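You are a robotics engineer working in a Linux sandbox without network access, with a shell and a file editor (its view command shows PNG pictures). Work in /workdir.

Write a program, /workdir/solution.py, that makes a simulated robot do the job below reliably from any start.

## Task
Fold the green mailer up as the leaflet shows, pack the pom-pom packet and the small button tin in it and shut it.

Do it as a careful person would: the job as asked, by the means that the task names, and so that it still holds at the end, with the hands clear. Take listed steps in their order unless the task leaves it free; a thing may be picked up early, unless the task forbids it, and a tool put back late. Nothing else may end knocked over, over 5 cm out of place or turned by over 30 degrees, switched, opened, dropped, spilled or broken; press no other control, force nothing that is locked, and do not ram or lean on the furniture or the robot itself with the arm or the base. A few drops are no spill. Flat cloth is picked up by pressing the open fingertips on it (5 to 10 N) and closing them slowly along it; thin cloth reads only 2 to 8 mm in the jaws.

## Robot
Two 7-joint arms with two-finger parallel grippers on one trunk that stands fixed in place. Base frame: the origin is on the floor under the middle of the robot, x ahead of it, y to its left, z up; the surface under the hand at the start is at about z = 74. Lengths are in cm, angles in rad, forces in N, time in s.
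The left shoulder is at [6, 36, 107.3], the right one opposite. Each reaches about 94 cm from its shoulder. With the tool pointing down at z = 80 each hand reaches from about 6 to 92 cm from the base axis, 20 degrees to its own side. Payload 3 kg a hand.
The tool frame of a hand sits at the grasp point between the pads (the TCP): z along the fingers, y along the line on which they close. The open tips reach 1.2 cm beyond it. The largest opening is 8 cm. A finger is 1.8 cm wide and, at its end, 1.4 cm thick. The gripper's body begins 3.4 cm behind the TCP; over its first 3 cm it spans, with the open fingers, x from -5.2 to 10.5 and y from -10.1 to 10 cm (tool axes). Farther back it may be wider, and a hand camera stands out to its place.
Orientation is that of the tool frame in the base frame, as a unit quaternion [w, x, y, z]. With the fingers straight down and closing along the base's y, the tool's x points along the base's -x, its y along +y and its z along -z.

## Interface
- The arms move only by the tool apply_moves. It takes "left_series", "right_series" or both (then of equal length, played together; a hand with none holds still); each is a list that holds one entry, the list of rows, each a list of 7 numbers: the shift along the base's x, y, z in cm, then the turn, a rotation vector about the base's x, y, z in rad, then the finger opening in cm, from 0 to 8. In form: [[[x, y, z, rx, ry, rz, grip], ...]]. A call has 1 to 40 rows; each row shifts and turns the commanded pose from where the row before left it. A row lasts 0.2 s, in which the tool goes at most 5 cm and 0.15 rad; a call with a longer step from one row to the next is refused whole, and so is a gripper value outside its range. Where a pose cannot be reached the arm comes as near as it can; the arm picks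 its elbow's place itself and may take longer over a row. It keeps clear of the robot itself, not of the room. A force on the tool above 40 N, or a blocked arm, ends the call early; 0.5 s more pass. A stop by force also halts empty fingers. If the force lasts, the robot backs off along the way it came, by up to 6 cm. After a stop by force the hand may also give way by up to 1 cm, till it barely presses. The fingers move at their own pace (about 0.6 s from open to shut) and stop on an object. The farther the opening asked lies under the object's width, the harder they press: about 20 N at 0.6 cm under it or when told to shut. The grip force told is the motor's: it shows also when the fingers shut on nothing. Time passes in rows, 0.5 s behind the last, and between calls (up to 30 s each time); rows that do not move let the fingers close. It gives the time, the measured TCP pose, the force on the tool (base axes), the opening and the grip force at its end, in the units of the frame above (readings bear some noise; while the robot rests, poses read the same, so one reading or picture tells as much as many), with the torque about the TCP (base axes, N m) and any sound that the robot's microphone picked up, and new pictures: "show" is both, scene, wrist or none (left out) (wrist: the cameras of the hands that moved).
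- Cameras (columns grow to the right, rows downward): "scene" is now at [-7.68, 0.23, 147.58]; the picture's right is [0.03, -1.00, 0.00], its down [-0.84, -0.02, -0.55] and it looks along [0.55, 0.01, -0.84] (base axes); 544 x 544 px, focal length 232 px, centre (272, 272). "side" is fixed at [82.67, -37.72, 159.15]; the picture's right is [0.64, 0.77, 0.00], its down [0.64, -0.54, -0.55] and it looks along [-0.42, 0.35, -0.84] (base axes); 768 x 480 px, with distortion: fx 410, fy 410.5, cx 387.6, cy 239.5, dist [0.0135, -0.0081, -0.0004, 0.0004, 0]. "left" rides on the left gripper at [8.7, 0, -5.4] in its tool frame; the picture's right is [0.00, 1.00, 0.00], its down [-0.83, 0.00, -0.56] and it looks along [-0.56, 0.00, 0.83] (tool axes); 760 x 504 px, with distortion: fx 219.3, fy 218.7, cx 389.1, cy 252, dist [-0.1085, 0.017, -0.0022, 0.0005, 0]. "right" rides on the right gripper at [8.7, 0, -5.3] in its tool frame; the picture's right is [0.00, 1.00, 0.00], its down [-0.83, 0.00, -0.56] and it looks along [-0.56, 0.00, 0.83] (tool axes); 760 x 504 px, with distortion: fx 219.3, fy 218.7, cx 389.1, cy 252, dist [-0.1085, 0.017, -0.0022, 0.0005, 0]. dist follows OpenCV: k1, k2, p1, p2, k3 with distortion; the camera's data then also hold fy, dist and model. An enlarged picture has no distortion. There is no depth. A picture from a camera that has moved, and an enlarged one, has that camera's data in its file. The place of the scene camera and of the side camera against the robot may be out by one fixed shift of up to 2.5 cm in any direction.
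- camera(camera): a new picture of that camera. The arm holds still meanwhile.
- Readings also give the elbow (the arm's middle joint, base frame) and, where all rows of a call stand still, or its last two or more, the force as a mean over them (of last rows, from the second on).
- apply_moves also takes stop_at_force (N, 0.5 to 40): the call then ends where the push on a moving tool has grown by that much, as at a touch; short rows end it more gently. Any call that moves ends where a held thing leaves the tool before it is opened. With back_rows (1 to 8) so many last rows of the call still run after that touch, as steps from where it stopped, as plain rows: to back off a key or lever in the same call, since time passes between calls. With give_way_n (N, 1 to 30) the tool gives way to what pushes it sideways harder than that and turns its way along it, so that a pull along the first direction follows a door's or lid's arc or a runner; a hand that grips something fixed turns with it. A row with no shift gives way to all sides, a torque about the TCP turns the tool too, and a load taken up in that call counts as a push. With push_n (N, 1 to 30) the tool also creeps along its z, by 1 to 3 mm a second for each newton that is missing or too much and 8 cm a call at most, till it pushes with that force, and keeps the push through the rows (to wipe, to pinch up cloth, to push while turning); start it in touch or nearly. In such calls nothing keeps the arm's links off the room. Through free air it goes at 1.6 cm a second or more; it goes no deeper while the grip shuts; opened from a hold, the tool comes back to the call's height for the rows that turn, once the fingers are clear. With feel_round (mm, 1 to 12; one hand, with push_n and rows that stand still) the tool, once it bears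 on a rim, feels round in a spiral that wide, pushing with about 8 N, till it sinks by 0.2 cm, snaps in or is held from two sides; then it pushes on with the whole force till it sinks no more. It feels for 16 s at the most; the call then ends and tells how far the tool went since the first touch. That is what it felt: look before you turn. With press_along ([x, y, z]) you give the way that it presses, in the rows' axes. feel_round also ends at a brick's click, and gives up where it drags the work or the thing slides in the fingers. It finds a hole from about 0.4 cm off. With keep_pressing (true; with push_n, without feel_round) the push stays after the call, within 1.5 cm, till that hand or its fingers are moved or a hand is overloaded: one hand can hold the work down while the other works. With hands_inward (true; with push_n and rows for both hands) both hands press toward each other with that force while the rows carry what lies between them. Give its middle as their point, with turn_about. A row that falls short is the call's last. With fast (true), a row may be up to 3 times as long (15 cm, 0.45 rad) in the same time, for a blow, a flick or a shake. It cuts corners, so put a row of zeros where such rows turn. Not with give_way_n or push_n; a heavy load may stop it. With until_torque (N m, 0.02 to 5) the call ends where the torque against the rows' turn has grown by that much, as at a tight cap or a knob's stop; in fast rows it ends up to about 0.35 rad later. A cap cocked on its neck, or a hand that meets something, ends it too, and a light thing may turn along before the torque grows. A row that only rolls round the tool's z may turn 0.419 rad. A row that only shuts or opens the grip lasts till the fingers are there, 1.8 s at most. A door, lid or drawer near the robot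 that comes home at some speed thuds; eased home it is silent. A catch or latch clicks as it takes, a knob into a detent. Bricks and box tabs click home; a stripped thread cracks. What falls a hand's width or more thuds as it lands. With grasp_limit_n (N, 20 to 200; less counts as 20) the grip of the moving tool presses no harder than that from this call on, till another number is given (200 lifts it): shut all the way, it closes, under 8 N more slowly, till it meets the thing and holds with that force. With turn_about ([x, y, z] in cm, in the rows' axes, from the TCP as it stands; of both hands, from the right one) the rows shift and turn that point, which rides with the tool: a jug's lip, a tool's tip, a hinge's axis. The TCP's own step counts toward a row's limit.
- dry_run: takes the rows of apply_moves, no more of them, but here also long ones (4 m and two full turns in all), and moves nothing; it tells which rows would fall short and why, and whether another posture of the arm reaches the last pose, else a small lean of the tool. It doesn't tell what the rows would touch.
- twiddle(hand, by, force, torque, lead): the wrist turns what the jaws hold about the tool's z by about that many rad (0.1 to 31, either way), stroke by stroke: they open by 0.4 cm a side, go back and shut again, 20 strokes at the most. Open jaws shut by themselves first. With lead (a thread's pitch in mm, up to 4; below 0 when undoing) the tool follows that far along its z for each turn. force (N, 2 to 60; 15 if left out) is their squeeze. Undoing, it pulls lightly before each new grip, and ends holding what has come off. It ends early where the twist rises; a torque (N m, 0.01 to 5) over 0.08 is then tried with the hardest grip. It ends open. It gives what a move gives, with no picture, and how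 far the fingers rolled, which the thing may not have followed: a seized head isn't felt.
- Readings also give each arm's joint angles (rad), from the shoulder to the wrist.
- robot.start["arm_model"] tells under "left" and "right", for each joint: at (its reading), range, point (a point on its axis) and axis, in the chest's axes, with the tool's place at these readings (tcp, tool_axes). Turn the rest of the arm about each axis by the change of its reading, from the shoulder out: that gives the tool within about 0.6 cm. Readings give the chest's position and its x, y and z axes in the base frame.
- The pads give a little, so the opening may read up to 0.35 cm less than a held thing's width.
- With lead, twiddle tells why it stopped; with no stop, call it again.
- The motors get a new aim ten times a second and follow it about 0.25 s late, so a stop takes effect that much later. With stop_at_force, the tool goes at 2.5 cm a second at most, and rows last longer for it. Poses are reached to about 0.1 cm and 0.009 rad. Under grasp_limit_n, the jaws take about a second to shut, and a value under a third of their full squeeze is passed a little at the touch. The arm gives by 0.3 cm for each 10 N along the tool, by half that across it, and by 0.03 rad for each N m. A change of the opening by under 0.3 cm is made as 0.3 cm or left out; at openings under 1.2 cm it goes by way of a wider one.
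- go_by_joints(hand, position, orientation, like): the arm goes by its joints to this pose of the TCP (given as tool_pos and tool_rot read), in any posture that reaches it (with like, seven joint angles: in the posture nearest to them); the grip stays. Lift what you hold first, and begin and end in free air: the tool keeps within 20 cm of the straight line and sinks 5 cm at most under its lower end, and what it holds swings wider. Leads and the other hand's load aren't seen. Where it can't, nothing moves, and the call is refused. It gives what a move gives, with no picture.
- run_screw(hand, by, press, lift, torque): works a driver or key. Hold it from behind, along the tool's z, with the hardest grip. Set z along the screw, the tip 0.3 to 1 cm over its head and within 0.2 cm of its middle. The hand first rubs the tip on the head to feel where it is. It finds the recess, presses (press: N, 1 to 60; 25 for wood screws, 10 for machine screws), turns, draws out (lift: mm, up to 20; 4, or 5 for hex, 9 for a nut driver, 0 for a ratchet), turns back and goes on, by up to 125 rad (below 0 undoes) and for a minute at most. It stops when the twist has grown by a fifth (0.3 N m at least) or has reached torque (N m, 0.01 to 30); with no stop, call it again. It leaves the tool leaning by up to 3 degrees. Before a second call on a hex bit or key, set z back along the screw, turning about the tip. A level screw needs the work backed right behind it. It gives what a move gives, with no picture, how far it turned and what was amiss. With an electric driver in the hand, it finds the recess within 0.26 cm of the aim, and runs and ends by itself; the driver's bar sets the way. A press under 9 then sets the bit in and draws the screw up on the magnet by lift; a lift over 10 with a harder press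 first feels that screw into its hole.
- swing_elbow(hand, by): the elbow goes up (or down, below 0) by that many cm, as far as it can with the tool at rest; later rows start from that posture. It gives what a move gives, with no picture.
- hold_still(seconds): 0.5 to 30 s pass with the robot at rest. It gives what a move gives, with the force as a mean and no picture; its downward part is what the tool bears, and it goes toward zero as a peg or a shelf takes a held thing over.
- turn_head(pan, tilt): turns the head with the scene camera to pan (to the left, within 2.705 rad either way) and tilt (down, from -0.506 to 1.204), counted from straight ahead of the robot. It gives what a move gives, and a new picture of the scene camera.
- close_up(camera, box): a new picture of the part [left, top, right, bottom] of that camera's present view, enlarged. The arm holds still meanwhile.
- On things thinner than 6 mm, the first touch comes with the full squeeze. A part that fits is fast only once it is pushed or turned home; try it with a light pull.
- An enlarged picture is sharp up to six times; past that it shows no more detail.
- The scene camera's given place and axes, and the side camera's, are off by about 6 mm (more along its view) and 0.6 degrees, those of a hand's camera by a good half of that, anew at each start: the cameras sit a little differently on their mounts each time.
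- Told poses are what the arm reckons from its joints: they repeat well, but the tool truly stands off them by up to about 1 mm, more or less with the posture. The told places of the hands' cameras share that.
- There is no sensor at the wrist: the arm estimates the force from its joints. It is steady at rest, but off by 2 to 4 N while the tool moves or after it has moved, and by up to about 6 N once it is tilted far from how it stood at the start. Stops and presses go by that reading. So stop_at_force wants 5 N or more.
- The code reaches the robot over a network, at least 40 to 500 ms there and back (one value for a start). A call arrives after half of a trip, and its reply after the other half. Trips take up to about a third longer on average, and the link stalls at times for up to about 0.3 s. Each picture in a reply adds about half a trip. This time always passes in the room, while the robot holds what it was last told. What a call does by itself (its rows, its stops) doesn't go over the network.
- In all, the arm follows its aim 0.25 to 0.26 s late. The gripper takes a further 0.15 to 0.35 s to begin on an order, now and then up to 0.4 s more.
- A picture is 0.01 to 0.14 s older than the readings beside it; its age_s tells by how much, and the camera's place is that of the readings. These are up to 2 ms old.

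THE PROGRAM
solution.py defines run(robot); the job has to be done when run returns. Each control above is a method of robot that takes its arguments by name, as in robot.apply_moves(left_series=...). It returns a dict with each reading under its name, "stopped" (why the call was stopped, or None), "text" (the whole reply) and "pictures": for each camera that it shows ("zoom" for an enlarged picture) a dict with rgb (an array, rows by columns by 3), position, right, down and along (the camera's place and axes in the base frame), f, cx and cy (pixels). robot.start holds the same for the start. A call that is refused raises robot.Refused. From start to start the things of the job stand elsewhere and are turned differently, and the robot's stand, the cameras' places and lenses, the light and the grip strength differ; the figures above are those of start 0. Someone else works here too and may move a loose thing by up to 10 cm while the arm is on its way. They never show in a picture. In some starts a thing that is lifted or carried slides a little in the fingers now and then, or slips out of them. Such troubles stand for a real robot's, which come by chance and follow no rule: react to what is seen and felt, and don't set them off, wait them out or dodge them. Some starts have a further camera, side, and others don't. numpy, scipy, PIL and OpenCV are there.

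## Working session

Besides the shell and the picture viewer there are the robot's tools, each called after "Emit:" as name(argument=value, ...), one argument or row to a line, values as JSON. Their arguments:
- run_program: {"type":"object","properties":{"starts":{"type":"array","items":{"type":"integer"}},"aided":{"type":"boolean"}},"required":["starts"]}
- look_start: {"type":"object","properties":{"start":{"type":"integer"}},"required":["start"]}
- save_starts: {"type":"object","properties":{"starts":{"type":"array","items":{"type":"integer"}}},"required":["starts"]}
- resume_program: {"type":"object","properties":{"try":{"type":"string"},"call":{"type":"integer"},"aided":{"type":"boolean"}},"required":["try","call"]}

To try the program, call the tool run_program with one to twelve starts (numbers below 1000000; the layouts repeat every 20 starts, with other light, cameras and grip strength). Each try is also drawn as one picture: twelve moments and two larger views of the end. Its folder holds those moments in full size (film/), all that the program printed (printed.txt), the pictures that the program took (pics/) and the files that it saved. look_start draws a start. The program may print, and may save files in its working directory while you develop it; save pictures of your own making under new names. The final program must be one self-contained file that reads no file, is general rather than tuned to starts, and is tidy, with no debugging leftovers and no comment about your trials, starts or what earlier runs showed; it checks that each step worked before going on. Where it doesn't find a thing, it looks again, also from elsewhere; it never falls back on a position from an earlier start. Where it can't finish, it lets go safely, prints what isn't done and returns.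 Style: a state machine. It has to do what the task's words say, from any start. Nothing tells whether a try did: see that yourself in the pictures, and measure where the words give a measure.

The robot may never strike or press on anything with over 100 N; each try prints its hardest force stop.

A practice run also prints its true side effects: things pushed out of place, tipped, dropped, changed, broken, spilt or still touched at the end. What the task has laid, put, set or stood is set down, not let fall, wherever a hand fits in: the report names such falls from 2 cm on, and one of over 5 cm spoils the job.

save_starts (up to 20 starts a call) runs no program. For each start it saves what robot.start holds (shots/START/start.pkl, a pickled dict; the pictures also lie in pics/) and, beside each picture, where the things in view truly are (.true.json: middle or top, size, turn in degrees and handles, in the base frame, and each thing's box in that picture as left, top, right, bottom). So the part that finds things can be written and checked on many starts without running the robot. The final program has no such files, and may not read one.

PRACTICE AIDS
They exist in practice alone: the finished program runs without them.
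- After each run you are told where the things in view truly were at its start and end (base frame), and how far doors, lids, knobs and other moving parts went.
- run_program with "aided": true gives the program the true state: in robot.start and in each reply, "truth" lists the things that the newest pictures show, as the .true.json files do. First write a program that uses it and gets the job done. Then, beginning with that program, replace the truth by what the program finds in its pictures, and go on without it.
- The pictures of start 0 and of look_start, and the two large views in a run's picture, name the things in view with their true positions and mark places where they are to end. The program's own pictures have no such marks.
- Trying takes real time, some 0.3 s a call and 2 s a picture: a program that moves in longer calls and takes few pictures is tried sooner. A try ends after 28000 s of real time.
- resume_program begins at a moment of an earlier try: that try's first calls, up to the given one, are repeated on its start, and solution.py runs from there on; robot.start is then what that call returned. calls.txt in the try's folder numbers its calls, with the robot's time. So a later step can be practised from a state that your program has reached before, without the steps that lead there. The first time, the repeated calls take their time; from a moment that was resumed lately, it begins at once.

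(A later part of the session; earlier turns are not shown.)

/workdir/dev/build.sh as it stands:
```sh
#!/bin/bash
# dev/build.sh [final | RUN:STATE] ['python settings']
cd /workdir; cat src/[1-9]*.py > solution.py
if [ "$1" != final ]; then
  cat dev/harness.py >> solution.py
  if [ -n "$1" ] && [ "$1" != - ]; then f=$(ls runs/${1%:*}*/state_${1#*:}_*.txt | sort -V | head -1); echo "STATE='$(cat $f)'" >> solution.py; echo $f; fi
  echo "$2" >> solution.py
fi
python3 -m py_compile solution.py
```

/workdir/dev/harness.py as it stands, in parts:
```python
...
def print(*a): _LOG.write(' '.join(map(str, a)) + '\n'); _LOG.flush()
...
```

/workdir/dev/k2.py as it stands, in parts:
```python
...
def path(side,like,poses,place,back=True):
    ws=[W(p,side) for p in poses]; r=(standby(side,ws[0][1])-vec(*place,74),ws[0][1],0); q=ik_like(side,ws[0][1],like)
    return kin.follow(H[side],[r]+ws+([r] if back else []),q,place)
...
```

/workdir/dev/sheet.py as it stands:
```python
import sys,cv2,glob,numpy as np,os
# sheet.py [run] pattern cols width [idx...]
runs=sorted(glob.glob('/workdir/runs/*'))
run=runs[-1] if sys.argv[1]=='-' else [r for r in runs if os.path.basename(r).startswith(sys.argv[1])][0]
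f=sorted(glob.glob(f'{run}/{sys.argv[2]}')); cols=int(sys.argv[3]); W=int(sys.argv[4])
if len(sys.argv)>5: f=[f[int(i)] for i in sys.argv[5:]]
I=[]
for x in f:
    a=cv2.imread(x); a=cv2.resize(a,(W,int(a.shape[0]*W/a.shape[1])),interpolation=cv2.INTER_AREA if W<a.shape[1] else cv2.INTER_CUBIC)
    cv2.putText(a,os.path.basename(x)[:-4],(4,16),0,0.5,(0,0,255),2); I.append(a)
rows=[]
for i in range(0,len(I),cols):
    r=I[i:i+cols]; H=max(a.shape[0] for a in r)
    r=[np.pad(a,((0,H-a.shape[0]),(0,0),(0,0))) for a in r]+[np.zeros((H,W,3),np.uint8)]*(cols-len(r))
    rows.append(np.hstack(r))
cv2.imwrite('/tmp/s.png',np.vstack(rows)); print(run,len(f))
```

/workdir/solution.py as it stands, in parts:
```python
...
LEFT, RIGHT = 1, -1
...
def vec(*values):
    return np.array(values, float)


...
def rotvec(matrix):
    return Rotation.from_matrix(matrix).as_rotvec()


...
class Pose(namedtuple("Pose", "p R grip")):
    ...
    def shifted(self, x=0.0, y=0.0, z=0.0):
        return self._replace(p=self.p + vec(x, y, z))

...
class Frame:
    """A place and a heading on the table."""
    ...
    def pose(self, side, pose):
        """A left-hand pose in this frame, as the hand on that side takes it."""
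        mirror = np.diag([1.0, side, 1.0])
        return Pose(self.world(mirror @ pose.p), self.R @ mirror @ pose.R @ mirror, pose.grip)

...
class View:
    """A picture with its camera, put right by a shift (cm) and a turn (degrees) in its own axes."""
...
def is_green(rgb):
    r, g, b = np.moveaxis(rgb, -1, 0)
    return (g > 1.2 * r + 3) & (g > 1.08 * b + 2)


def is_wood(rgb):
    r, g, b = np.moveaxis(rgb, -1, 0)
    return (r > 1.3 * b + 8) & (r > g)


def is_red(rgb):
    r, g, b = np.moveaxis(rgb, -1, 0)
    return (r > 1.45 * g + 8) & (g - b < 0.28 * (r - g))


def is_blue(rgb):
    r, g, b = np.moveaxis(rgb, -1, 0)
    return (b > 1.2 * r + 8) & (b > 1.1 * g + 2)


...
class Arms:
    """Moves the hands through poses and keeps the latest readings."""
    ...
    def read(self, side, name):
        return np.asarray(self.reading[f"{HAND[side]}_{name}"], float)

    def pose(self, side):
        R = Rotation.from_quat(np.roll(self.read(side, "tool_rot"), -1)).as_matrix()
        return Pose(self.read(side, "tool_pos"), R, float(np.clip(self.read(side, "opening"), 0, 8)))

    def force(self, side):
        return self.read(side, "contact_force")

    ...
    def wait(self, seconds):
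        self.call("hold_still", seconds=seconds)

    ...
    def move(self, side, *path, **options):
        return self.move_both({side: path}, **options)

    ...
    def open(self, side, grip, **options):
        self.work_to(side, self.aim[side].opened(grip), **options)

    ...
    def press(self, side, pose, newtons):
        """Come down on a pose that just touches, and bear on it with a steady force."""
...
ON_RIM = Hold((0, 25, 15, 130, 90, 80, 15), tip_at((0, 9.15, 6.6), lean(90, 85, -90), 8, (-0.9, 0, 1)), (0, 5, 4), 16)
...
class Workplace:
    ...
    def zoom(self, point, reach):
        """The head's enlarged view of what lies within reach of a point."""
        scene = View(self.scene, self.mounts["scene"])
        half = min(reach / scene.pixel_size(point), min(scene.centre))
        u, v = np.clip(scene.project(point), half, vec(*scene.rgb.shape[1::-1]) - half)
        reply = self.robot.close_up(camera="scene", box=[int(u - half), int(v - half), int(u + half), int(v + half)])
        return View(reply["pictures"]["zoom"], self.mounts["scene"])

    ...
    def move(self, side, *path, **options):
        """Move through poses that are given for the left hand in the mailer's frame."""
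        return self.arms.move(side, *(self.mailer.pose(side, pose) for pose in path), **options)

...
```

View /workdir/runs/084_start103/film.png

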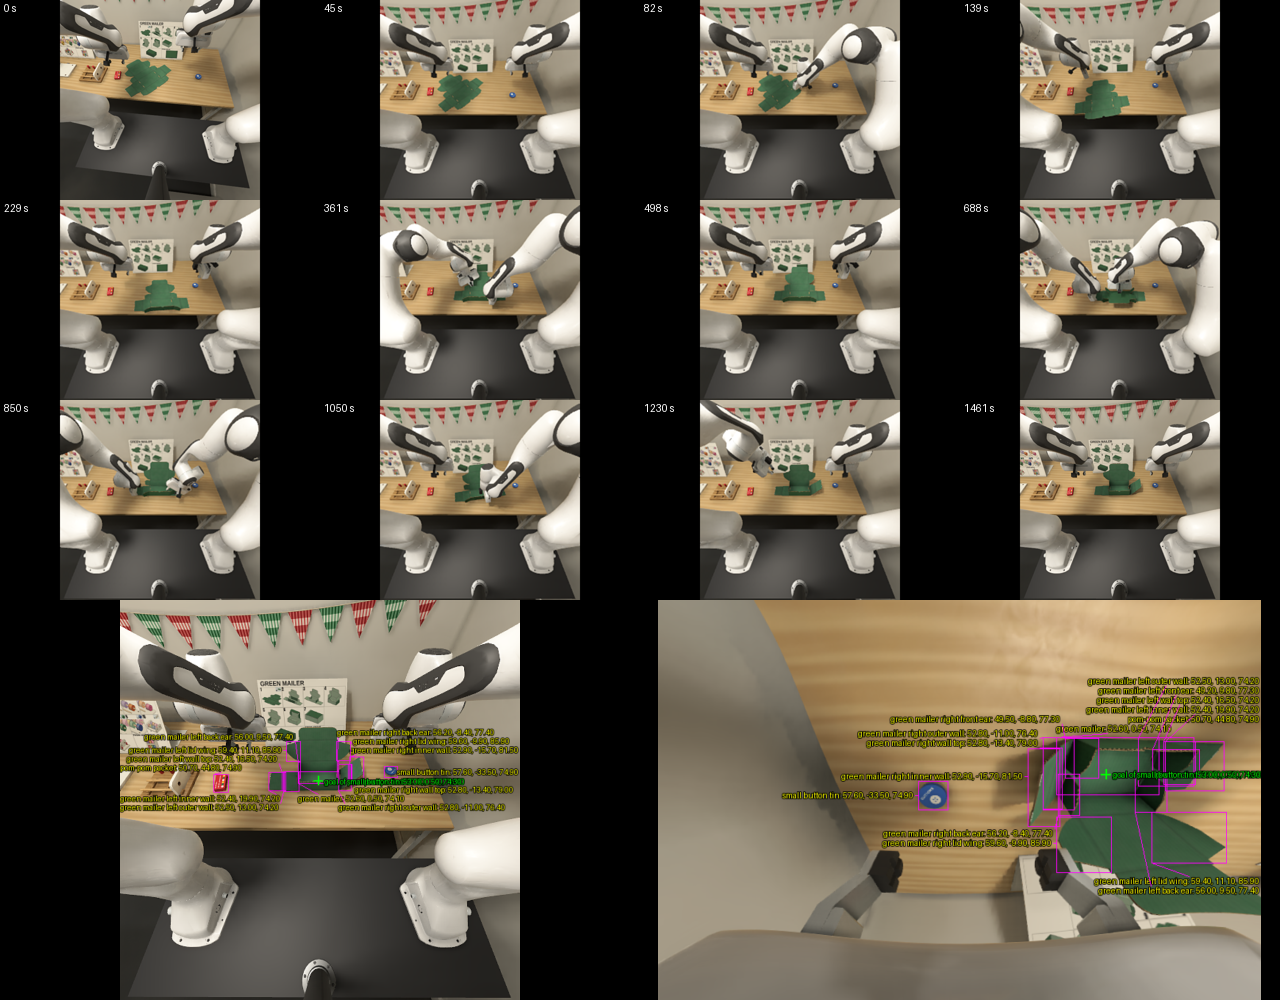

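```bash
cd /workdir && cat > /tmp/mask.py <<'EOF'
import sys,glob
exec(open('/workdir/solution.py').read().split('# ======================= dev')[0])
fs=sorted(glob.glob('/workdir/runs/084_start103/pics/*zoom.png'))
pick=[f for f in fs if any(k in f for k in ('016_','192_','243_'))]+[fs[-1]]
rows=[]
for f in pick:
    a=cv2.imread(f); rgb=cv2.GaussianBlur(a[...,::-1].astype(np.float32),(0,0),0.7)
    m=is_green(rgb); print(f,a.shape,np.median(rgb[m],0))
    b=a.copy(); b[m]=(255,0,255)
    rows.append(np.vstack([cv2.resize(a,(450,450)),cv2.resize(b,(450,450))]))
cv2.imwrite('/tmp/s.png',np.hstack(rows))
EOF
python3 /tmp/mask.py
```

```text
/workdir/runs/084_start103/pics/016_zoom.png (544, 544, 3) [65.96007  85.813705 53.948997]
/workdir/runs/084_start103/pics/192_zoom.png (544, 544, 3) [ 82.82449 107.56432  69.867  ]
/workdir/runs/084_start103/pics/243_zoom.png (544, 544, 3) [ 82.16681  106.68308   69.274826]
/workdir/runs/084_start103/pics/742_zoom.png (544, 544, 3) [59.03124 76.83319 48.06649]
```

View /tmp/s.png

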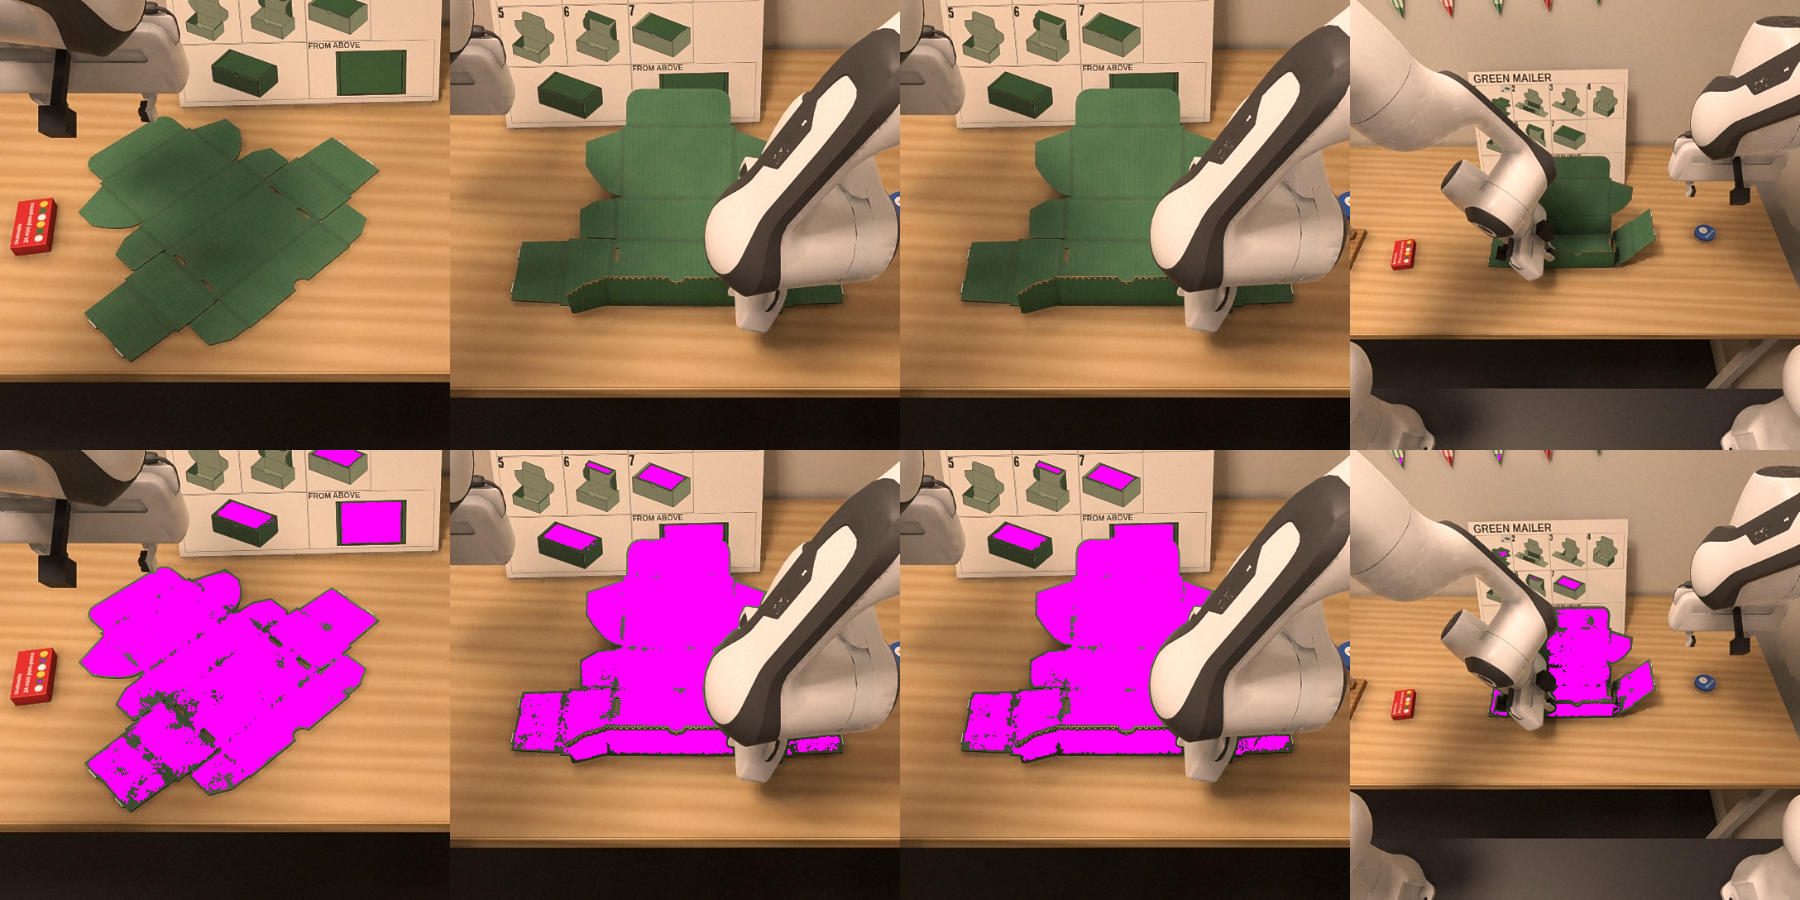

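```bash
cd /workdir && ls shots | wc -l; ls shots | sort -n | tr '\n' ' '; cat > /tmp/cast.py <<'EOF'
import sys,glob,os,re
import numpy as np, cv2
seen={}
for d in sorted(glob.glob('/workdir/runs/*'))+sorted(glob.glob('/workdir/shots/*')):
    s=int(re.search(r'(\d+)$',d).group(1))
    if os.path.exists(d+'/pics/000_scene.png') and s not in seen or 'shots' in d: seen[s]=d
R={}
for s,d in sorted(seen.items()):
    out=[]
    for cam in ('scene','left','right'):
        f=glob.glob(d+f'/pics/*{cam}.png'); 
        if not f: continue
        a=cv2.GaussianBlur(cv2.imread(sorted(f)[0])[...,::-1].astype(np.float32),(0,0),1.5); r,g,b=np.moveaxis(a,-1,0)
        m=(g>1.05*r+2)&(g>1.0*b+2)&(g*g>1.4*r*b)&(g>25); m=cv2.erode(m.astype(np.uint8),np.ones((5,5)))>0
        w=(r>1.3*b+8)&(r>g)&(g>1.12*b)&(g>60)&(g>0.6*r)
        c=np.median(a[m],0) if m.sum()>50 else np.full(3,np.nan); t=np.median(a[w],0) if w.any() else np.full(3,np.nan)
        R[s,cam]=(c,t)
        out.append(f'{cam[0]} card g/r {c[1]/c[0]:.2f} g/b {c[1]/c[2]:.2f} g{c[1]:4.0f} wood r/g {t[0]/t[1]:.2f} g/b {t[1]/t[2]:.2f}')
    if len(sys.argv)>1: print(s,' | '.join(out))
for cam in ('scene','left','right'):
    c=np.array([v[0] for k,v in R.items() if k[1]==cam]); t=np.array([v[1] for k,v in R.items() if k[1]==cam]); ks=np.array([k[0] for k in R if k[1]==cam])
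    for name,x in (('card g/r',c[:,1]/c[:,0]),('card g/b',c[:,1]/c[:,2]),('card g',c[:,1]),('wood r/g',t[:,0]/t[:,1]),('wood g/b',t[:,1]/t[:,2]),('prod r',c[:,1]/c[:,0]*t[:,0]/t[:,1]),('ratio b',c[:,1]/c[:,2]/(t[:,1]/t[:,2]))):
        o=np.argsort(x); o=o[~np.isnan(x[o])]
        print(cam,name,len(o),np.nanpercentile(x,[0,5,25,50,75,95,100]).round(2),ks[o[:3]],ks[o[-3:]])
EOF
python3 /tmp/cast.py
```

```text
20
0 1 2 3 4 5 6 7 8 9 10 11 12 13 14 15 16 17 18 19 scene card g/r 69 [1.3  1.39 1.46 1.49 1.53 1.57 1.61] [103  49   3] [ 58 100  55]
scene card g/b 69 [1.3  1.31 1.35 1.38 1.42 1.49 1.56] [18 16 62] [ 21  59 103]
scene card g 69 [ 92.1   98.35 108.59 118.08 129.52 145.08 171.88] [109 103   8] [39 72 17]
scene wood r/g 69 [1.14 1.16 1.18 1.21 1.24 1.26 1.27] [ 55 100  15] [103  21  27]
scene wood g/b 69 [1.34 1.36 1.41 1.44 1.46 1.49 1.52] [ 62  22 107] [ 5 14 59]
scene prod r 69 [1.65 1.75 1.79 1.8  1.82 1.83 1.86] [103  59   3] [100  52  58]
scene ratio b 69 [0.94 0.94 0.95 0.96 0.97 1.02 1.13] [16 58  0] [ 21   3 103]
left card g/r 69 [1.34 1.41 1.47 1.5  1.53 1.57 1.61] [21 50 47] [48 76 79]
left card g/b 69 [1.28 1.3  1.34 1.38 1.42 1.48 1.52] [ 18  41 107] [ 14 101  21]
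left card g 69 [ 89.33  97.05 111.35 122.28 133.53 144.91 166.99] [ 8 13 62] [40 55 39]
left wood r/g 69 [1.13 1.16 1.19 1.21 1.23 1.28 1.29] [76 79 22] [50 47 21]
left wood g/b 69 [1.3  1.33 1.38 1.41 1.45 1.5  1.52] [ 22  62 107] [ 59 103   5]
left prod r 69 [1.74 1.78 1.79 1.81 1.82 1.84 1.85] [21 59 50] [32 12 13]
left ratio b 69 [0.95 0.96 0.97 0.98 0.99 1.   1.06] [58 52 53] [50 21 14]
right card g/r 69 [1.34 1.41 1.46 1.5  1.53 1.58 1.63] [44 46  1] [76 58 36]
right card g/b 69 [1.28 1.3  1.35 1.37 1.41 1.47 1.51] [107  41  55] [ 14 109  46]
right card g 69 [ 94.1  104.86 117.89 129.62 142.24 156.29 179.95] [103  47  53] [106  44  55]
right wood r/g 69 [1.12 1.16 1.19 1.2  1.23 1.27 1.3 ] [36 55 58] [32  1 44]
right wood g/b 69 [1.33 1.35 1.41 1.44 1.48 1.52 1.54] [107  22  62] [ 59 109  14]
right prod r 69 [1.64 1.78 1.8  1.81 1.82 1.84 1.85] [46  6 44] [ 53 103  72]
right ratio b 69 [0.94 0.94 0.95 0.96 0.97 0.98 1.03] [10 52 53] [22 21 46]
```

```bash
cd /workdir && cat > /tmp/cast2.py <<'EOF'
import sys,glob,os,re
import numpy as np, cv2
def tint(f):
    a=cv2.blur(cv2.imread(f)[...,::-1].astype(np.float32),(5,5)); r,g,b=np.moveaxis(a,-1,0)
    m=(g*g>1.6*r*b)&(g>r)&(g>b)&(g>30)
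    if m.sum()<20: return 0,0,0,0
    t=np.median(a[m]/g[m,None],0); return 1/t[0],1/t[2],np.median(g[m]),m.mean()*100
for d in sys.argv[1:]:
    print(d)
    for cam in ('scene','zoom','left','right'):
        fs=sorted(glob.glob(f'/workdir/runs/{d}/pics/*{cam}.png'))
        if cam=='zoom': fs=fs[::7]
        print('  ',cam,' '.join('%s:%.2f/%.2f/g%.0f/%.1f%%'%(os.path.basename(f)[:3],*tint(f)) for f in fs))
EOF
python3 /tmp/cast2.py 084_start103 084_start100 084_start109; grep -n -i -B3 -A3 'limit\|stopped' runs/084_start107/calls.txt | head -30; head -5 runs/084_start107/calls.txt
```

```text
084_start103
   scene 000:1.28/1.56/g93/2.9% 002:1.28/1.56/g89/3.2%
   zoom 016:1.29/1.56/g85/24.5% 061:1.29/1.56/g85/25.2% 129:1.28/1.59/g74/15.4% 193:1.29/1.55/g101/9.1% 243:1.30/1.55/g101/17.4% 275:1.29/1.55/g101/16.2% 317:1.30/1.55/g105/21.8% 379:1.30/1.60/g76/21.9% 414:1.28/1.60/g70/6.4% 433:1.28/1.59/g71/3.5% 484:1.29/1.56/g94/22.8% 541:1.29/1.56/g92/22.9% 608:1.29/1.56/g96/22.3% 671:1.30/1.59/g76/15.5% 708:1.29/1.59/g77/4.3%
   left 000:1.45/1.48/g102/10.8% 005:1.45/1.48/g101/13.5% 009:1.45/1.48/g97/13.9% 013:1.46/1.49/g97/13.1%
   right 000:1.49/1.44/g94/12.7% 024:1.48/1.43/g94/6.6% 028:1.48/1.42/g119/1.8% 042:1.48/1.43/g98/6.4% 046:1.44/1.41/g119/1.9%
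084_start100
   scene 000:1.58/1.37/g117/3.2% 002:1.58/1.37/g120/3.3%
   zoom 015:1.59/1.37/g129/22.8% 097:1.59/1.37/g126/24.3% 147:1.59/1.37/g119/18.3% 214:1.60/1.39/g81/12.7% 285:1.60/1.37/g103/23.1% 421:1.61/1.41/g77/16.6% 502:1.61/1.38/g77/12.6% 603:1.65/1.47/g93/9.7%
   left 000:1.51/1.41/g133/13.9% 023:1.49/1.40/g151/10.3% 026:1.49/1.40/g155/11.8% 426:1.35/1.41/g94/0.0% 429:1.52/1.61/g64/0.1% 438:1.52/1.58/g53/16.8% 454:1.50/1.55/g53/9.0%
   right 000:1.54/1.37/g136/13.0% 005:1.54/1.38/g125/12.0% 009:1.54/1.38/g116/15.1% 013:1.54/1.38/g119/12.3% 046:1.54/1.37/g140/22.8% 049:1.55/1.37/g127/21.1% 462:1.54/1.53/g72/6.5% 465:1.55/1.52/g87/2.1% 474:1.56/1.48/g67/16.7% 482:1.52/1.42/g72/8.9% 601:1.63/1.48/g100/6.0%
084_start109
   scene 000:1.51/1.44/g94/3.0% 002:1.51/1.43/g114/3.3%
   zoom 015:1.52/1.43/g120/22.9% 095:1.52/1.43/g124/24.3% 146:1.53/1.44/g114/18.5% 216:1.53/1.46/g81/12.7% 286:1.53/1.43/g102/22.9% 439:1.54/1.48/g79/15.5% 540:1.53/1.46/g78/12.7%
   left 000:1.46/1.47/g103/6.9% 023:1.45/1.46/g121/5.0% 026:1.45/1.47/g106/3.3% 473:1.35/1.62/g68/0.0% 476:1.32/1.55/g65/0.0% 484:1.51/1.64/g50/14.9% 492:1.47/1.63/g49/8.6%
   right 000:1.47/1.50/g110/9.4% 005:1.48/1.51/g118/13.0% 009:1.47/1.51/g105/16.2% 013:1.47/1.50/g126/11.8% 045:1.47/1.50/g122/11.4% 049:1.47/1.50/g124/13.1% 500:1.45/1.67/g71/2.1% 503:1.48/1.64/g90/1.6% 512:1.50/1.62/g65/14.7% 520:1.46/1.57/g65/8.6% 622:1.56/1.62/g90/5.7%
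1 3.4 s apply_moves
2 4.6 s turn_head
3 7.7 s apply_moves
4 8.8 s hold_still
5 9.0 s camera
```

```bash
cd /workdir && python3 - <<'EOF'
import sys
sys.path.insert(0,'/workdir/dev'); from sub import sub
sub(2,'''# how far off they may sit

''','''# how far off they may sit
CARD_TINT = vec(0.66, 1, 0.725)  # the card's red, green and blue in white light

''')
sub(2,'''def is_green(rgb):''','''def colour_gains(rgb):
    """The gains that undo a camera's colour cast, if its picture shows enough of the card; else None."""
    smooth = cv2.blur(np.float32(rgb), (5, 5))
    r, g, b = np.moveaxis(smooth, -1, 0)
    card = (g * g > 1.6 * r * b) & (g > r) & (g > b) & (g > 30)
    return CARD_TINT / np.median(smooth[card] / g[card, None], 0) if card.mean() > 0.012 else None


def is_green(rgb):''')
sub(6,'''        self.holds = {LEFT: None, RIGHT: None}

    def view(self, camera):
        self.arms.wait(0.5)
        return View(self.robot.camera(camera=camera)["pictures"][camera], self.mounts[camera])
''','''        self.gains = {camera: colour_gains(picture["rgb"]) for camera, picture in robot.start["pictures"].items()}
        self.holds = {LEFT: None, RIGHT: None}

    def balanced(self, camera, picture):
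        """The picture without its camera's colour cast."""
        if self.gains.get(camera) is None:
            self.gains[camera] = colour_gains(picture["rgb"])
        gains = self.gains[camera]
        return picture if gains is None else {**picture, "rgb": np.float32(picture["rgb"] * gains)}

    def view(self, camera):
        self.arms.wait(0.5)
        return View(self.balanced(camera, self.robot.camera(camera=camera)["pictures"][camera]), self.mounts[camera])
''')
sub(6,'''        return View(reply["pictures"]["zoom"], self.mounts["scene"])''','''        return View(self.balanced("scene", reply["pictures"]["zoom"]), self.mounts["scene"])''')
sub(7,'''        self.scene = self.robot.turn_head(pan=0.0, tilt=0.97 - 0.04 * anew)["pictures"]["scene"]''','''        self.scene = self.balanced("scene", self.robot.turn_head(pan=0.0, tilt=0.97 - 0.04 * anew)["pictures"]["scene"])''')
EOF
dev/build.sh final
cat > /tmp/mask.py <<'EOF'
import sys,glob,re,os
exec(open('/workdir/solution.py').read().split('# ======================= dev')[0])
fs=sorted(glob.glob('/workdir/runs/084_start103/pics/*zoom.png'))
pick=[f for f in fs if any(k in f for k in ('016_','192_','243_'))]+[fs[-1]]
G=colour_gains(cv2.imread('/workdir/runs/084_start103/pics/000_scene.png')[...,::-1]); print(G)
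rows=[]
for f in pick:
    a=np.float32(cv2.imread(f)*G[::-1]); rgb=cv2.GaussianBlur(a[...,::-1].astype(np.float32),(0,0),0.7)
    m=is_green(rgb); a=np.clip(a,0,255).astype(np.uint8)
    b=a.copy(); b[m]=(255,0,255); b[is_wood(rgb)]=(0,200,255); b[is_red(rgb)]=(0,0,255); b[is_blue(rgb)]=(255,0,0)
    rows.append(np.vstack([cv2.resize(a,(450,450)),cv2.resize(b,(450,450))]))
cv2.imwrite('/tmp/s.png',np.hstack(rows))
seen={}
for d in sorted(glob.glob('/workdir/runs/*'))+sorted(glob.glob('/workdir/shots/*')):
    s=int(re.search(r'(\d+)$',d).group(1))
    if os.path.exists(d+'/pics/000_scene.png') and s not in seen or 'shots' in d: seen[s]=d
for cam in ('scene','left','right'):
    g=[colour_gains(cv2.imread(d+f'/pics/000_{cam}.png')[...,::-1]) for d in seen.values() if os.path.exists(d+f'/pics/000_{cam}.png')]
    print(cam,len(g),sum(x is None for x in g),np.percentile([x for x in g if x is not None],[0,50,100],axis=0).round(2).tolist())
EOF
python3 /tmp/mask.py
```

```text
[0.84759073 1.         1.12825178]
scene 69 0 [[0.85, 1.0, 0.94], [0.98, 1.0, 1.01], [1.05, 1.0, 1.13]]
left 69 0 [[0.88, 1.0, 0.93], [0.99, 1.0, 1.0], [1.06, 1.0, 1.11]]
right 69 0 [[0.89, 1.0, 0.93], [0.99, 1.0, 1.0], [1.08, 1.0, 1.1]]
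```

View /tmp/s.png

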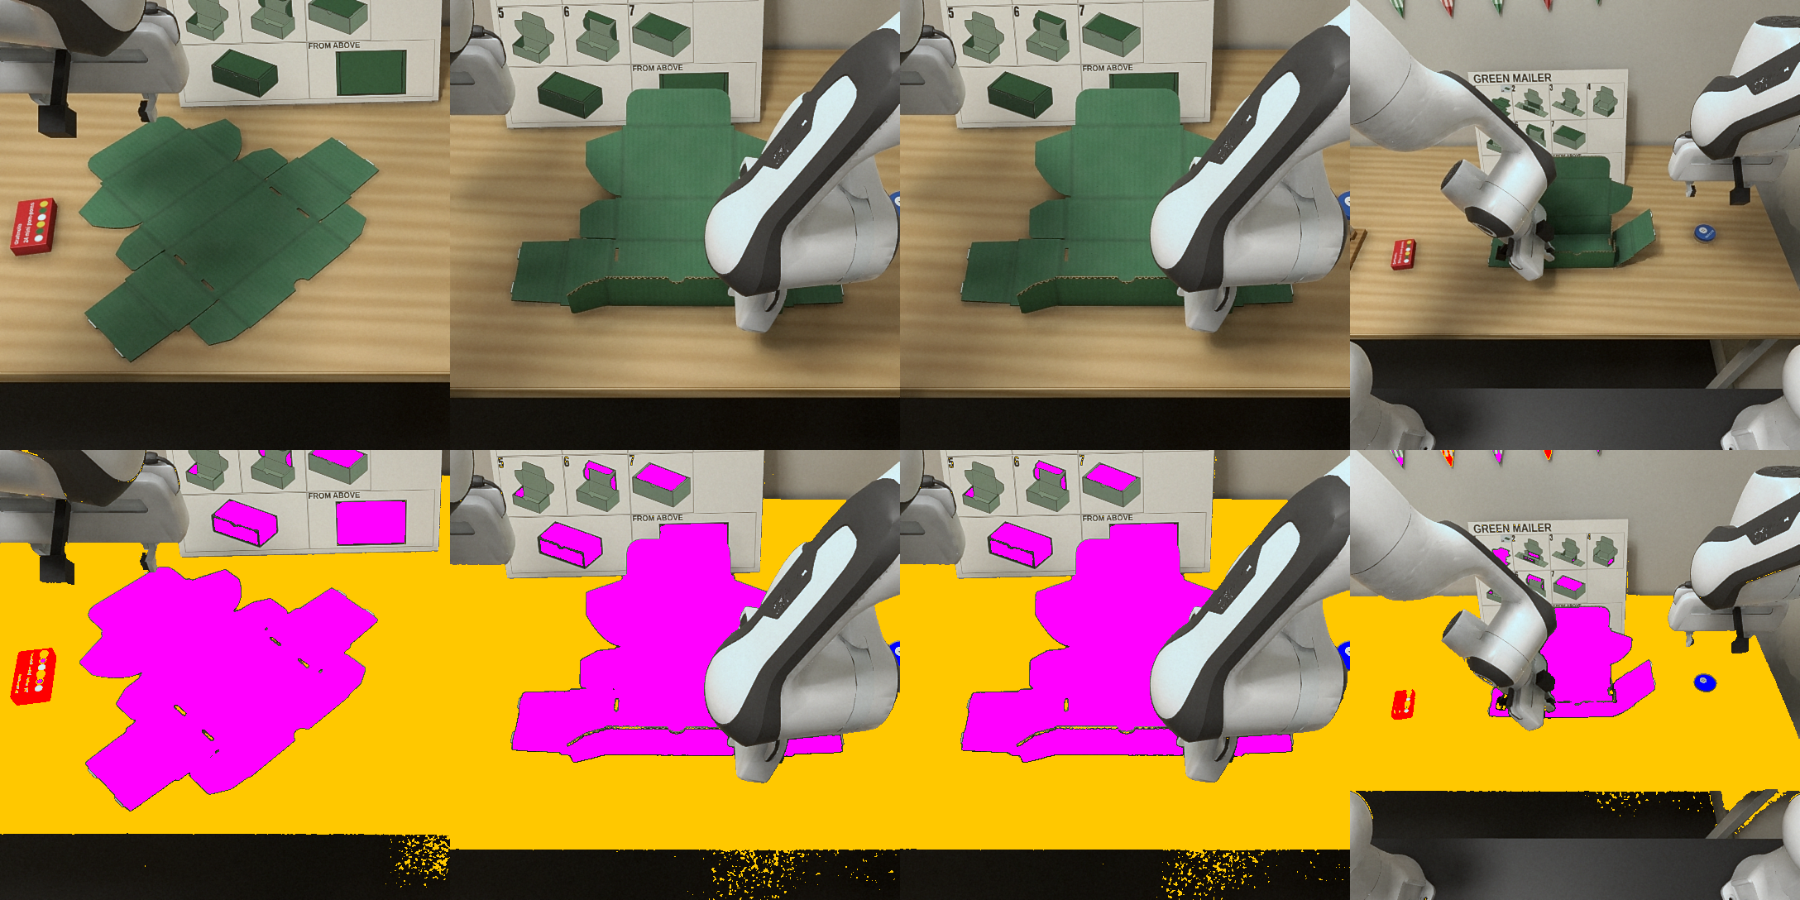

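```bash
cd /workdir && python3 - <<'EOF'
import sys
sys.path.insert(0,'/workdir/dev'); from sub import sub
sub(6,'''        return picture if gains is None else {**picture, "rgb": np.float32(picture["rgb"] * gains)}
''','''        return picture if gains is None else {**picture, "rgb": np.minimum(picture["rgb"] * gains, 255 * gains.min())}
''')
EOF
dev/build.sh - 'LOOKS=False'; ls runs/084_start100/pics/*.png | tail -22 | xargs -n1 basename | tr '\n' ' '; python3 dev/sheet.py 084_start100 'pics/[56]*zoom.png' 4 450; tail -75 runs/084_start100/calls.txt | awk '{printf "%s:%s ", $1,$4}'
```

```text
426_left.png 429_left.png 438_left.png 450_zoom.png 451_zoom.png 454_left.png 457_zoom.png 458_zoom.png 462_right.png 465_right.png 474_right.png 482_right.png 488_zoom.png 502_zoom.png 509_zoom.png 523_zoom.png 535_zoom.png 543_zoom.png 557_zoom.png 560_zoom.png 601_right.png 603_zoom.png /workdir/runs/084_start100 8
473:apply_moves 474:apply_moves 475:apply_moves 476:hold_still 477:apply_moves 478:apply_moves 479:apply_moves 480:go_by_joints 481:close_up 482:apply_moves 483:apply_moves 484:go_by_joints 485:go_by_joints 486:apply_moves 487:apply_moves 488:close_up 489:apply_moves 490:apply_moves 491:hold_still 492:apply_moves 493:apply_moves 494:apply_moves 495:apply_moves 496:apply_moves 497:apply_moves 498:apply_moves 499:apply_moves 500:go_by_joints 501:apply_moves 502:close_up 503:go_by_joints 504:apply_moves 505:close_up 506:apply_moves 507:apply_moves 508:hold_still 509:apply_moves 510:apply_moves 511:apply_moves 512:apply_moves 513:apply_moves 514:go_by_joints 515:apply_moves 516:apply_moves 517:apply_moves 518:apply_moves 519:apply_moves 520:apply_moves 521:apply_moves 522:apply_moves 523:apply_moves 524:apply_moves 525:apply_moves 526:apply_moves 527:apply_moves 528:apply_moves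 529:apply_moves 530:apply_moves 531:apply_moves 532:apply_moves 533:apply_moves 534:apply_moves 535:hold_still 536:apply_moves 537:apply_moves 538:go_by_joints 539:apply_moves 540:apply_moves 541:go_by_joints 542:go_by_joints 543:apply_moves 544:hold_still 545:camera 546:go_by_joints 547:close_up 
```

View /tmp/s.png

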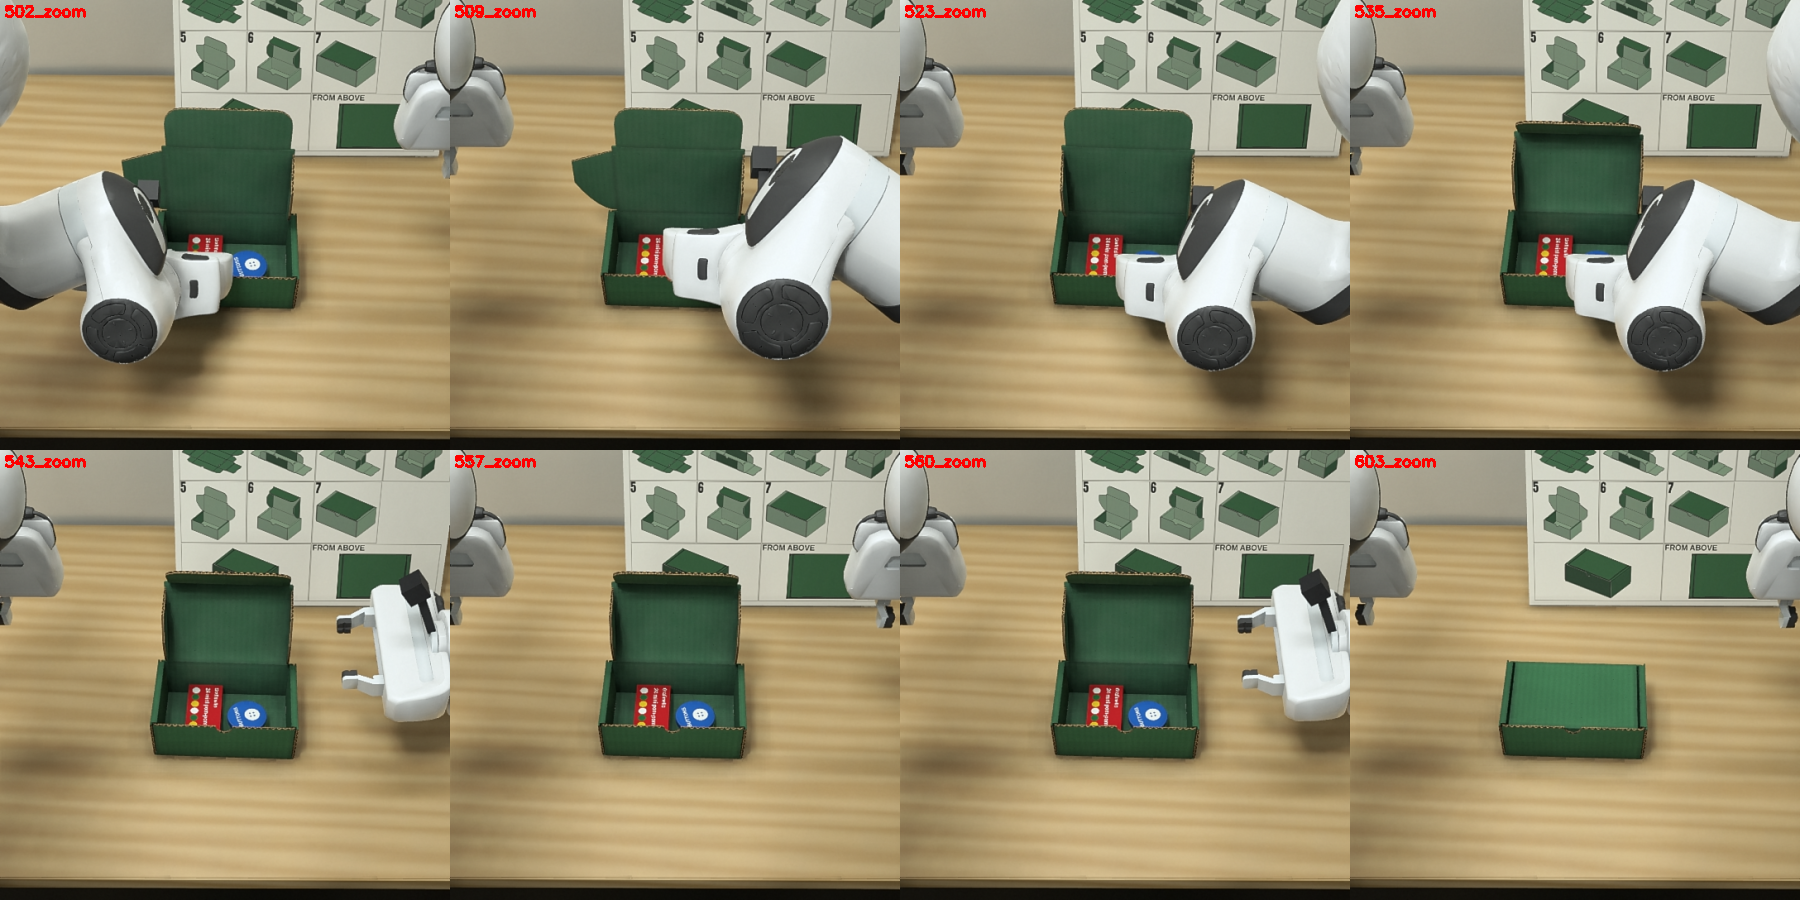

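```bash
cd /workdir && dev/build.sh final && cat >> solution.py <<'EOF'

def run(robot):
    np.set_printoptions(precision=2, suppress=True)
    robot.start.setdefault("arm_model", None)
    arms = Arms(robot)
    call = arms.call
    def loud(control, **k):
        call(control, **k); print(control[:5], arms.read(RIGHT, "tool_pos"), arms.force(RIGHT), arms.aim[RIGHT].p)
    arms.call = loud
    now = arms.pose(RIGHT)
    start = Frame(0, 0, 74, 0).pose(RIGHT, ON_RIM.pose.shifted(*ON_RIM.way).shifted(z=3))
    yaw = np.degrees(rotvec(now.R @ start.R.T)[2])
    start = Frame(0, 0, 74, yaw).pose(RIGHT, ON_RIM.pose.shifted(*ON_RIM.way).shifted(z=3))
    M = Frame(*(now.p - start.p)[:2], 74, yaw); print(M, now.p, start.p)
    arms.move(RIGHT, *(M.pose(RIGHT, p) for p in (ON_RIM.pose.shifted(*ON_RIM.way), ON_RIM.pose.shifted(z=2))))
    try: arms.press(RIGHT, M.pose(RIGHT, ON_RIM.pose), 16)
    except Trouble as t: print(t)
    robot.close_up(camera="scene", box=[240, 170, 340, 270]); robot.camera(camera="right")
EOF
```

```text
(no output)
```

Emit:
resume_program(
  try="084_start100",
  call=488,
)

```text
start 100: the program ran to its end; ended at 960 s after 8 calls; force stops 0; side effects: kit mailer right roll is still touched; picture: runs/085_start100/film.png
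truly, at the start (base frame, cm): green mailer middle [44.3, -0.2, 74.1], turned -133.0 degrees; pom-pom packet middle [39.4, 29.6, 74.9], turned -112.0 degrees; green mailer inside top [44.5, -0.4, 74.3], turned -133.0 degrees; small button tin middle [53.0, -28.9, 74.9], turned 17.0 degrees; green mailer left inner wall middle [57.5, 14.0, 74.1], turned to 0.0 degrees (shut 90.0, open 0.0); end board middle [50.5, 50.3, 79.1], turned -90.0 degrees; green mailer right lid wing middle [49.8, -19.8, 74.1], turned to 0.0 degrees (shut 90.0, open 0.0); green mailer tuck flap middle [63.0, -17.8, 74.1], turned to -0.0 degrees (shut 90.0, open 0.0); green mailer left wall top middle [55.2, 11.5, 74.1], turned to 0.0 degrees (shut 90.0, open 0.0); green mailer left front ear middle [45.8, 14.1, 74.1], turned to -0.0 degrees (shut 90.0, open 0.0); green mailer lid middle [57.0, -12.1, 74.1], turned to -0.0 degrees (shut 90.0, open 0.0); green mailer left outer wall middle [52.8, 8.9, 74.1], turned to -0.0 degrees (shut 90.0, open 0.0); green mailer right back ear middle [42.7, -14.5, 74.1], turned to 0.0 degrees (shut 90.0, open 0.0); green mailer back wall middle [50.7, -6.2, 74.1], turned to -0.0 degrees (shut 90.0, open 0.0); locking pin middle [56.3, 58.7, 76.6], turned -90.0 degrees; green mailer left back ear middle [58.4, 2.3, 74.1], turned to 0.0 degrees (shut 90.0, open 0.0)
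truly, at the end (base frame, cm): green mailer middle [52.4, 0.3, 74.1], turned -92.0 degrees; pom-pom packet middle [53.7, 3.3, 75.2], turned 178.0 degrees; green mailer inside top [52.8, 0.3, 74.3], turned -92.0 degrees; small button tin middle [52.3, -2.7, 75.2], turned 14.0 degrees; green mailer right wall top middle [52.1, -8.6, 80.5], turned to 80.8 degrees (shut 90.0, open 0.0); green mailer right outer wall middle [52.1, -9.0, 77.3], turned to 90.4 degrees (shut 90.0, open 0.0); green mailer right inner wall middle [52.1, -8.3, 77.4], turned to 98.5 degrees (shut 90.0, open 0.0); green mailer right back ear middle [55.3, -8.8, 77.2], turned to 90.0 degrees (shut 90.0, open 0.0); green mailer right front ear middle [49.0, -8.6, 77.2], turned to 90.0 degrees (shut 90.0, open 0.0); green mailer right lid wing middle [57.6, -8.0, 86.4], turned to 91.8 degrees (shut 90.0, open 0.0); green mailer back wall middle [58.1, 0.1, 77.3], turned to 89.3 degrees (shut 90.0, open 0.0); green mailer front wall middle [46.8, 0.5, 77.3], turned to 90.1 degrees (shut 90.0, open 0.0); green mailer lid middle [60.1, 0.0, 85.6], turned to -20.2 degrees (shut 90.0, open 0.0); green mailer tuck flap middle [60.3, 0.0, 92.9], turned to 59.6 degrees (shut 90.0, open 0.0); green mailer left wall top middle [52.7, 9.3, 80.5], turned to 82.6 degrees (shut 90.0, open 0.0); green mailer left inner wall middle [52.7, 8.9, 77.4], turned to 96.7 degrees (shut 90.0, open 0.0)
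truly, parts that move: green mailer left inner wall turns from 90 (shut) to 0 (open) degrees: 0 at the start, 0 to 106.5 on the way, 96.7 at the end; green mailer right lid wing turns from 90 (shut) to 0 (open) degrees: 0 at the start, 0 to 157.4 on the way, 91.8 at the end; green mailer tuck flap turns from 90 (shut) to 0 (open) degrees: -0 at the start, -0 to 103.5 on the way, 59.6 at the end; green mailer left wall top turns from 90 (shut) to 0 (open) degrees: 0 at the start, -0.2 to 99.6 on the way, 82.6 at the end; green mailer left front ear turns from 90 (shut) to 0 (open) degrees: -0 at the start, -37.7 to 139.8 on the way, 89.5 at the end; green mailer lid turns from 90 (shut) to 0 (open) degrees: -0 at the start, -39.6 to 10.1 on the way, -20.2 at the end; green mailer left outer wall turns from 90 (shut) to 0 (open) degrees: -0 at the start, -0.7 to 90.4 on the way, 89.6 at the end; green mailer right back ear turns from 90 (shut) to 0 (open) degrees: 0 at the start, -42.9 to 160.5 on the way, 90 at the end
Frame(x=np.float64(52.63125708005474), y=np.float64(0.21342324596105122), z=74, yaw=np.float64(-1.3738271009106526)) [ 52.27 -14.85  88.54] [ -0.36 -15.06  88.58]
apply [52.45 -9.74 83.52] [-1.2 -5.7 -0.7] [ 52.27 -14.85  88.54]
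apply [52.4  -9.79 82.38] [-0.6 -5.4  0. ] [52.39 -9.85 83.58]
hold_ [52.39 -9.8  82.38] [-0.7 -5.4 -0.1] [52.39 -9.85 82.38]
apply [52.49 -9.79 81.63] [-1.2 -6.3  7.6] [52.39 -9.85 82.38]
apply [52.52 -9.83 81.62] [-1.2 -6.8 11.4] [52.39 -9.84 81.34]
apply [52.56 -9.89 81.59] [-1.3 -7.  14.1] [52.38 -9.86 81.21]
```

```bash
cd /workdir && ls runs/083_start61/state_21* && python3 - <<'EOF'
import re
s=open('/workdir/dev/harness.py').read()
print('gains' in s)
EOF
dev/build.sh 083_start61:21 'LOOKS=True
def AFTER(job):
    job.let_go_all(); job.look(); m=job.robot.T["green mailer"]; job.mailer=replace(job.mailer,x=m["centre"][0],y=m["centre"][1])
    for y in (9.0,9.15,9.25,9.35,9.45,9.55):
        h=ON_RIM._replace(pose=ON_RIM.pose.shifted(0,y-9.15))
        try: job.hold(RIGHT,h); r="ok"
        except Trouble as t: r=t
        print(y,r,job.arms.force(RIGHT),job.mailer.local(job.arms.pose(RIGHT).p))
        job.let_go(RIGHT); job.look(); m=job.robot.T["green mailer"]; job.mailer=replace(job.mailer,x=m["centre"][0],y=m["centre"][1])
    raise SystemExit
'
```

```text
runs/083_start61/state_21_483.txt
False
runs/083_start61/state_21_483.txt
```

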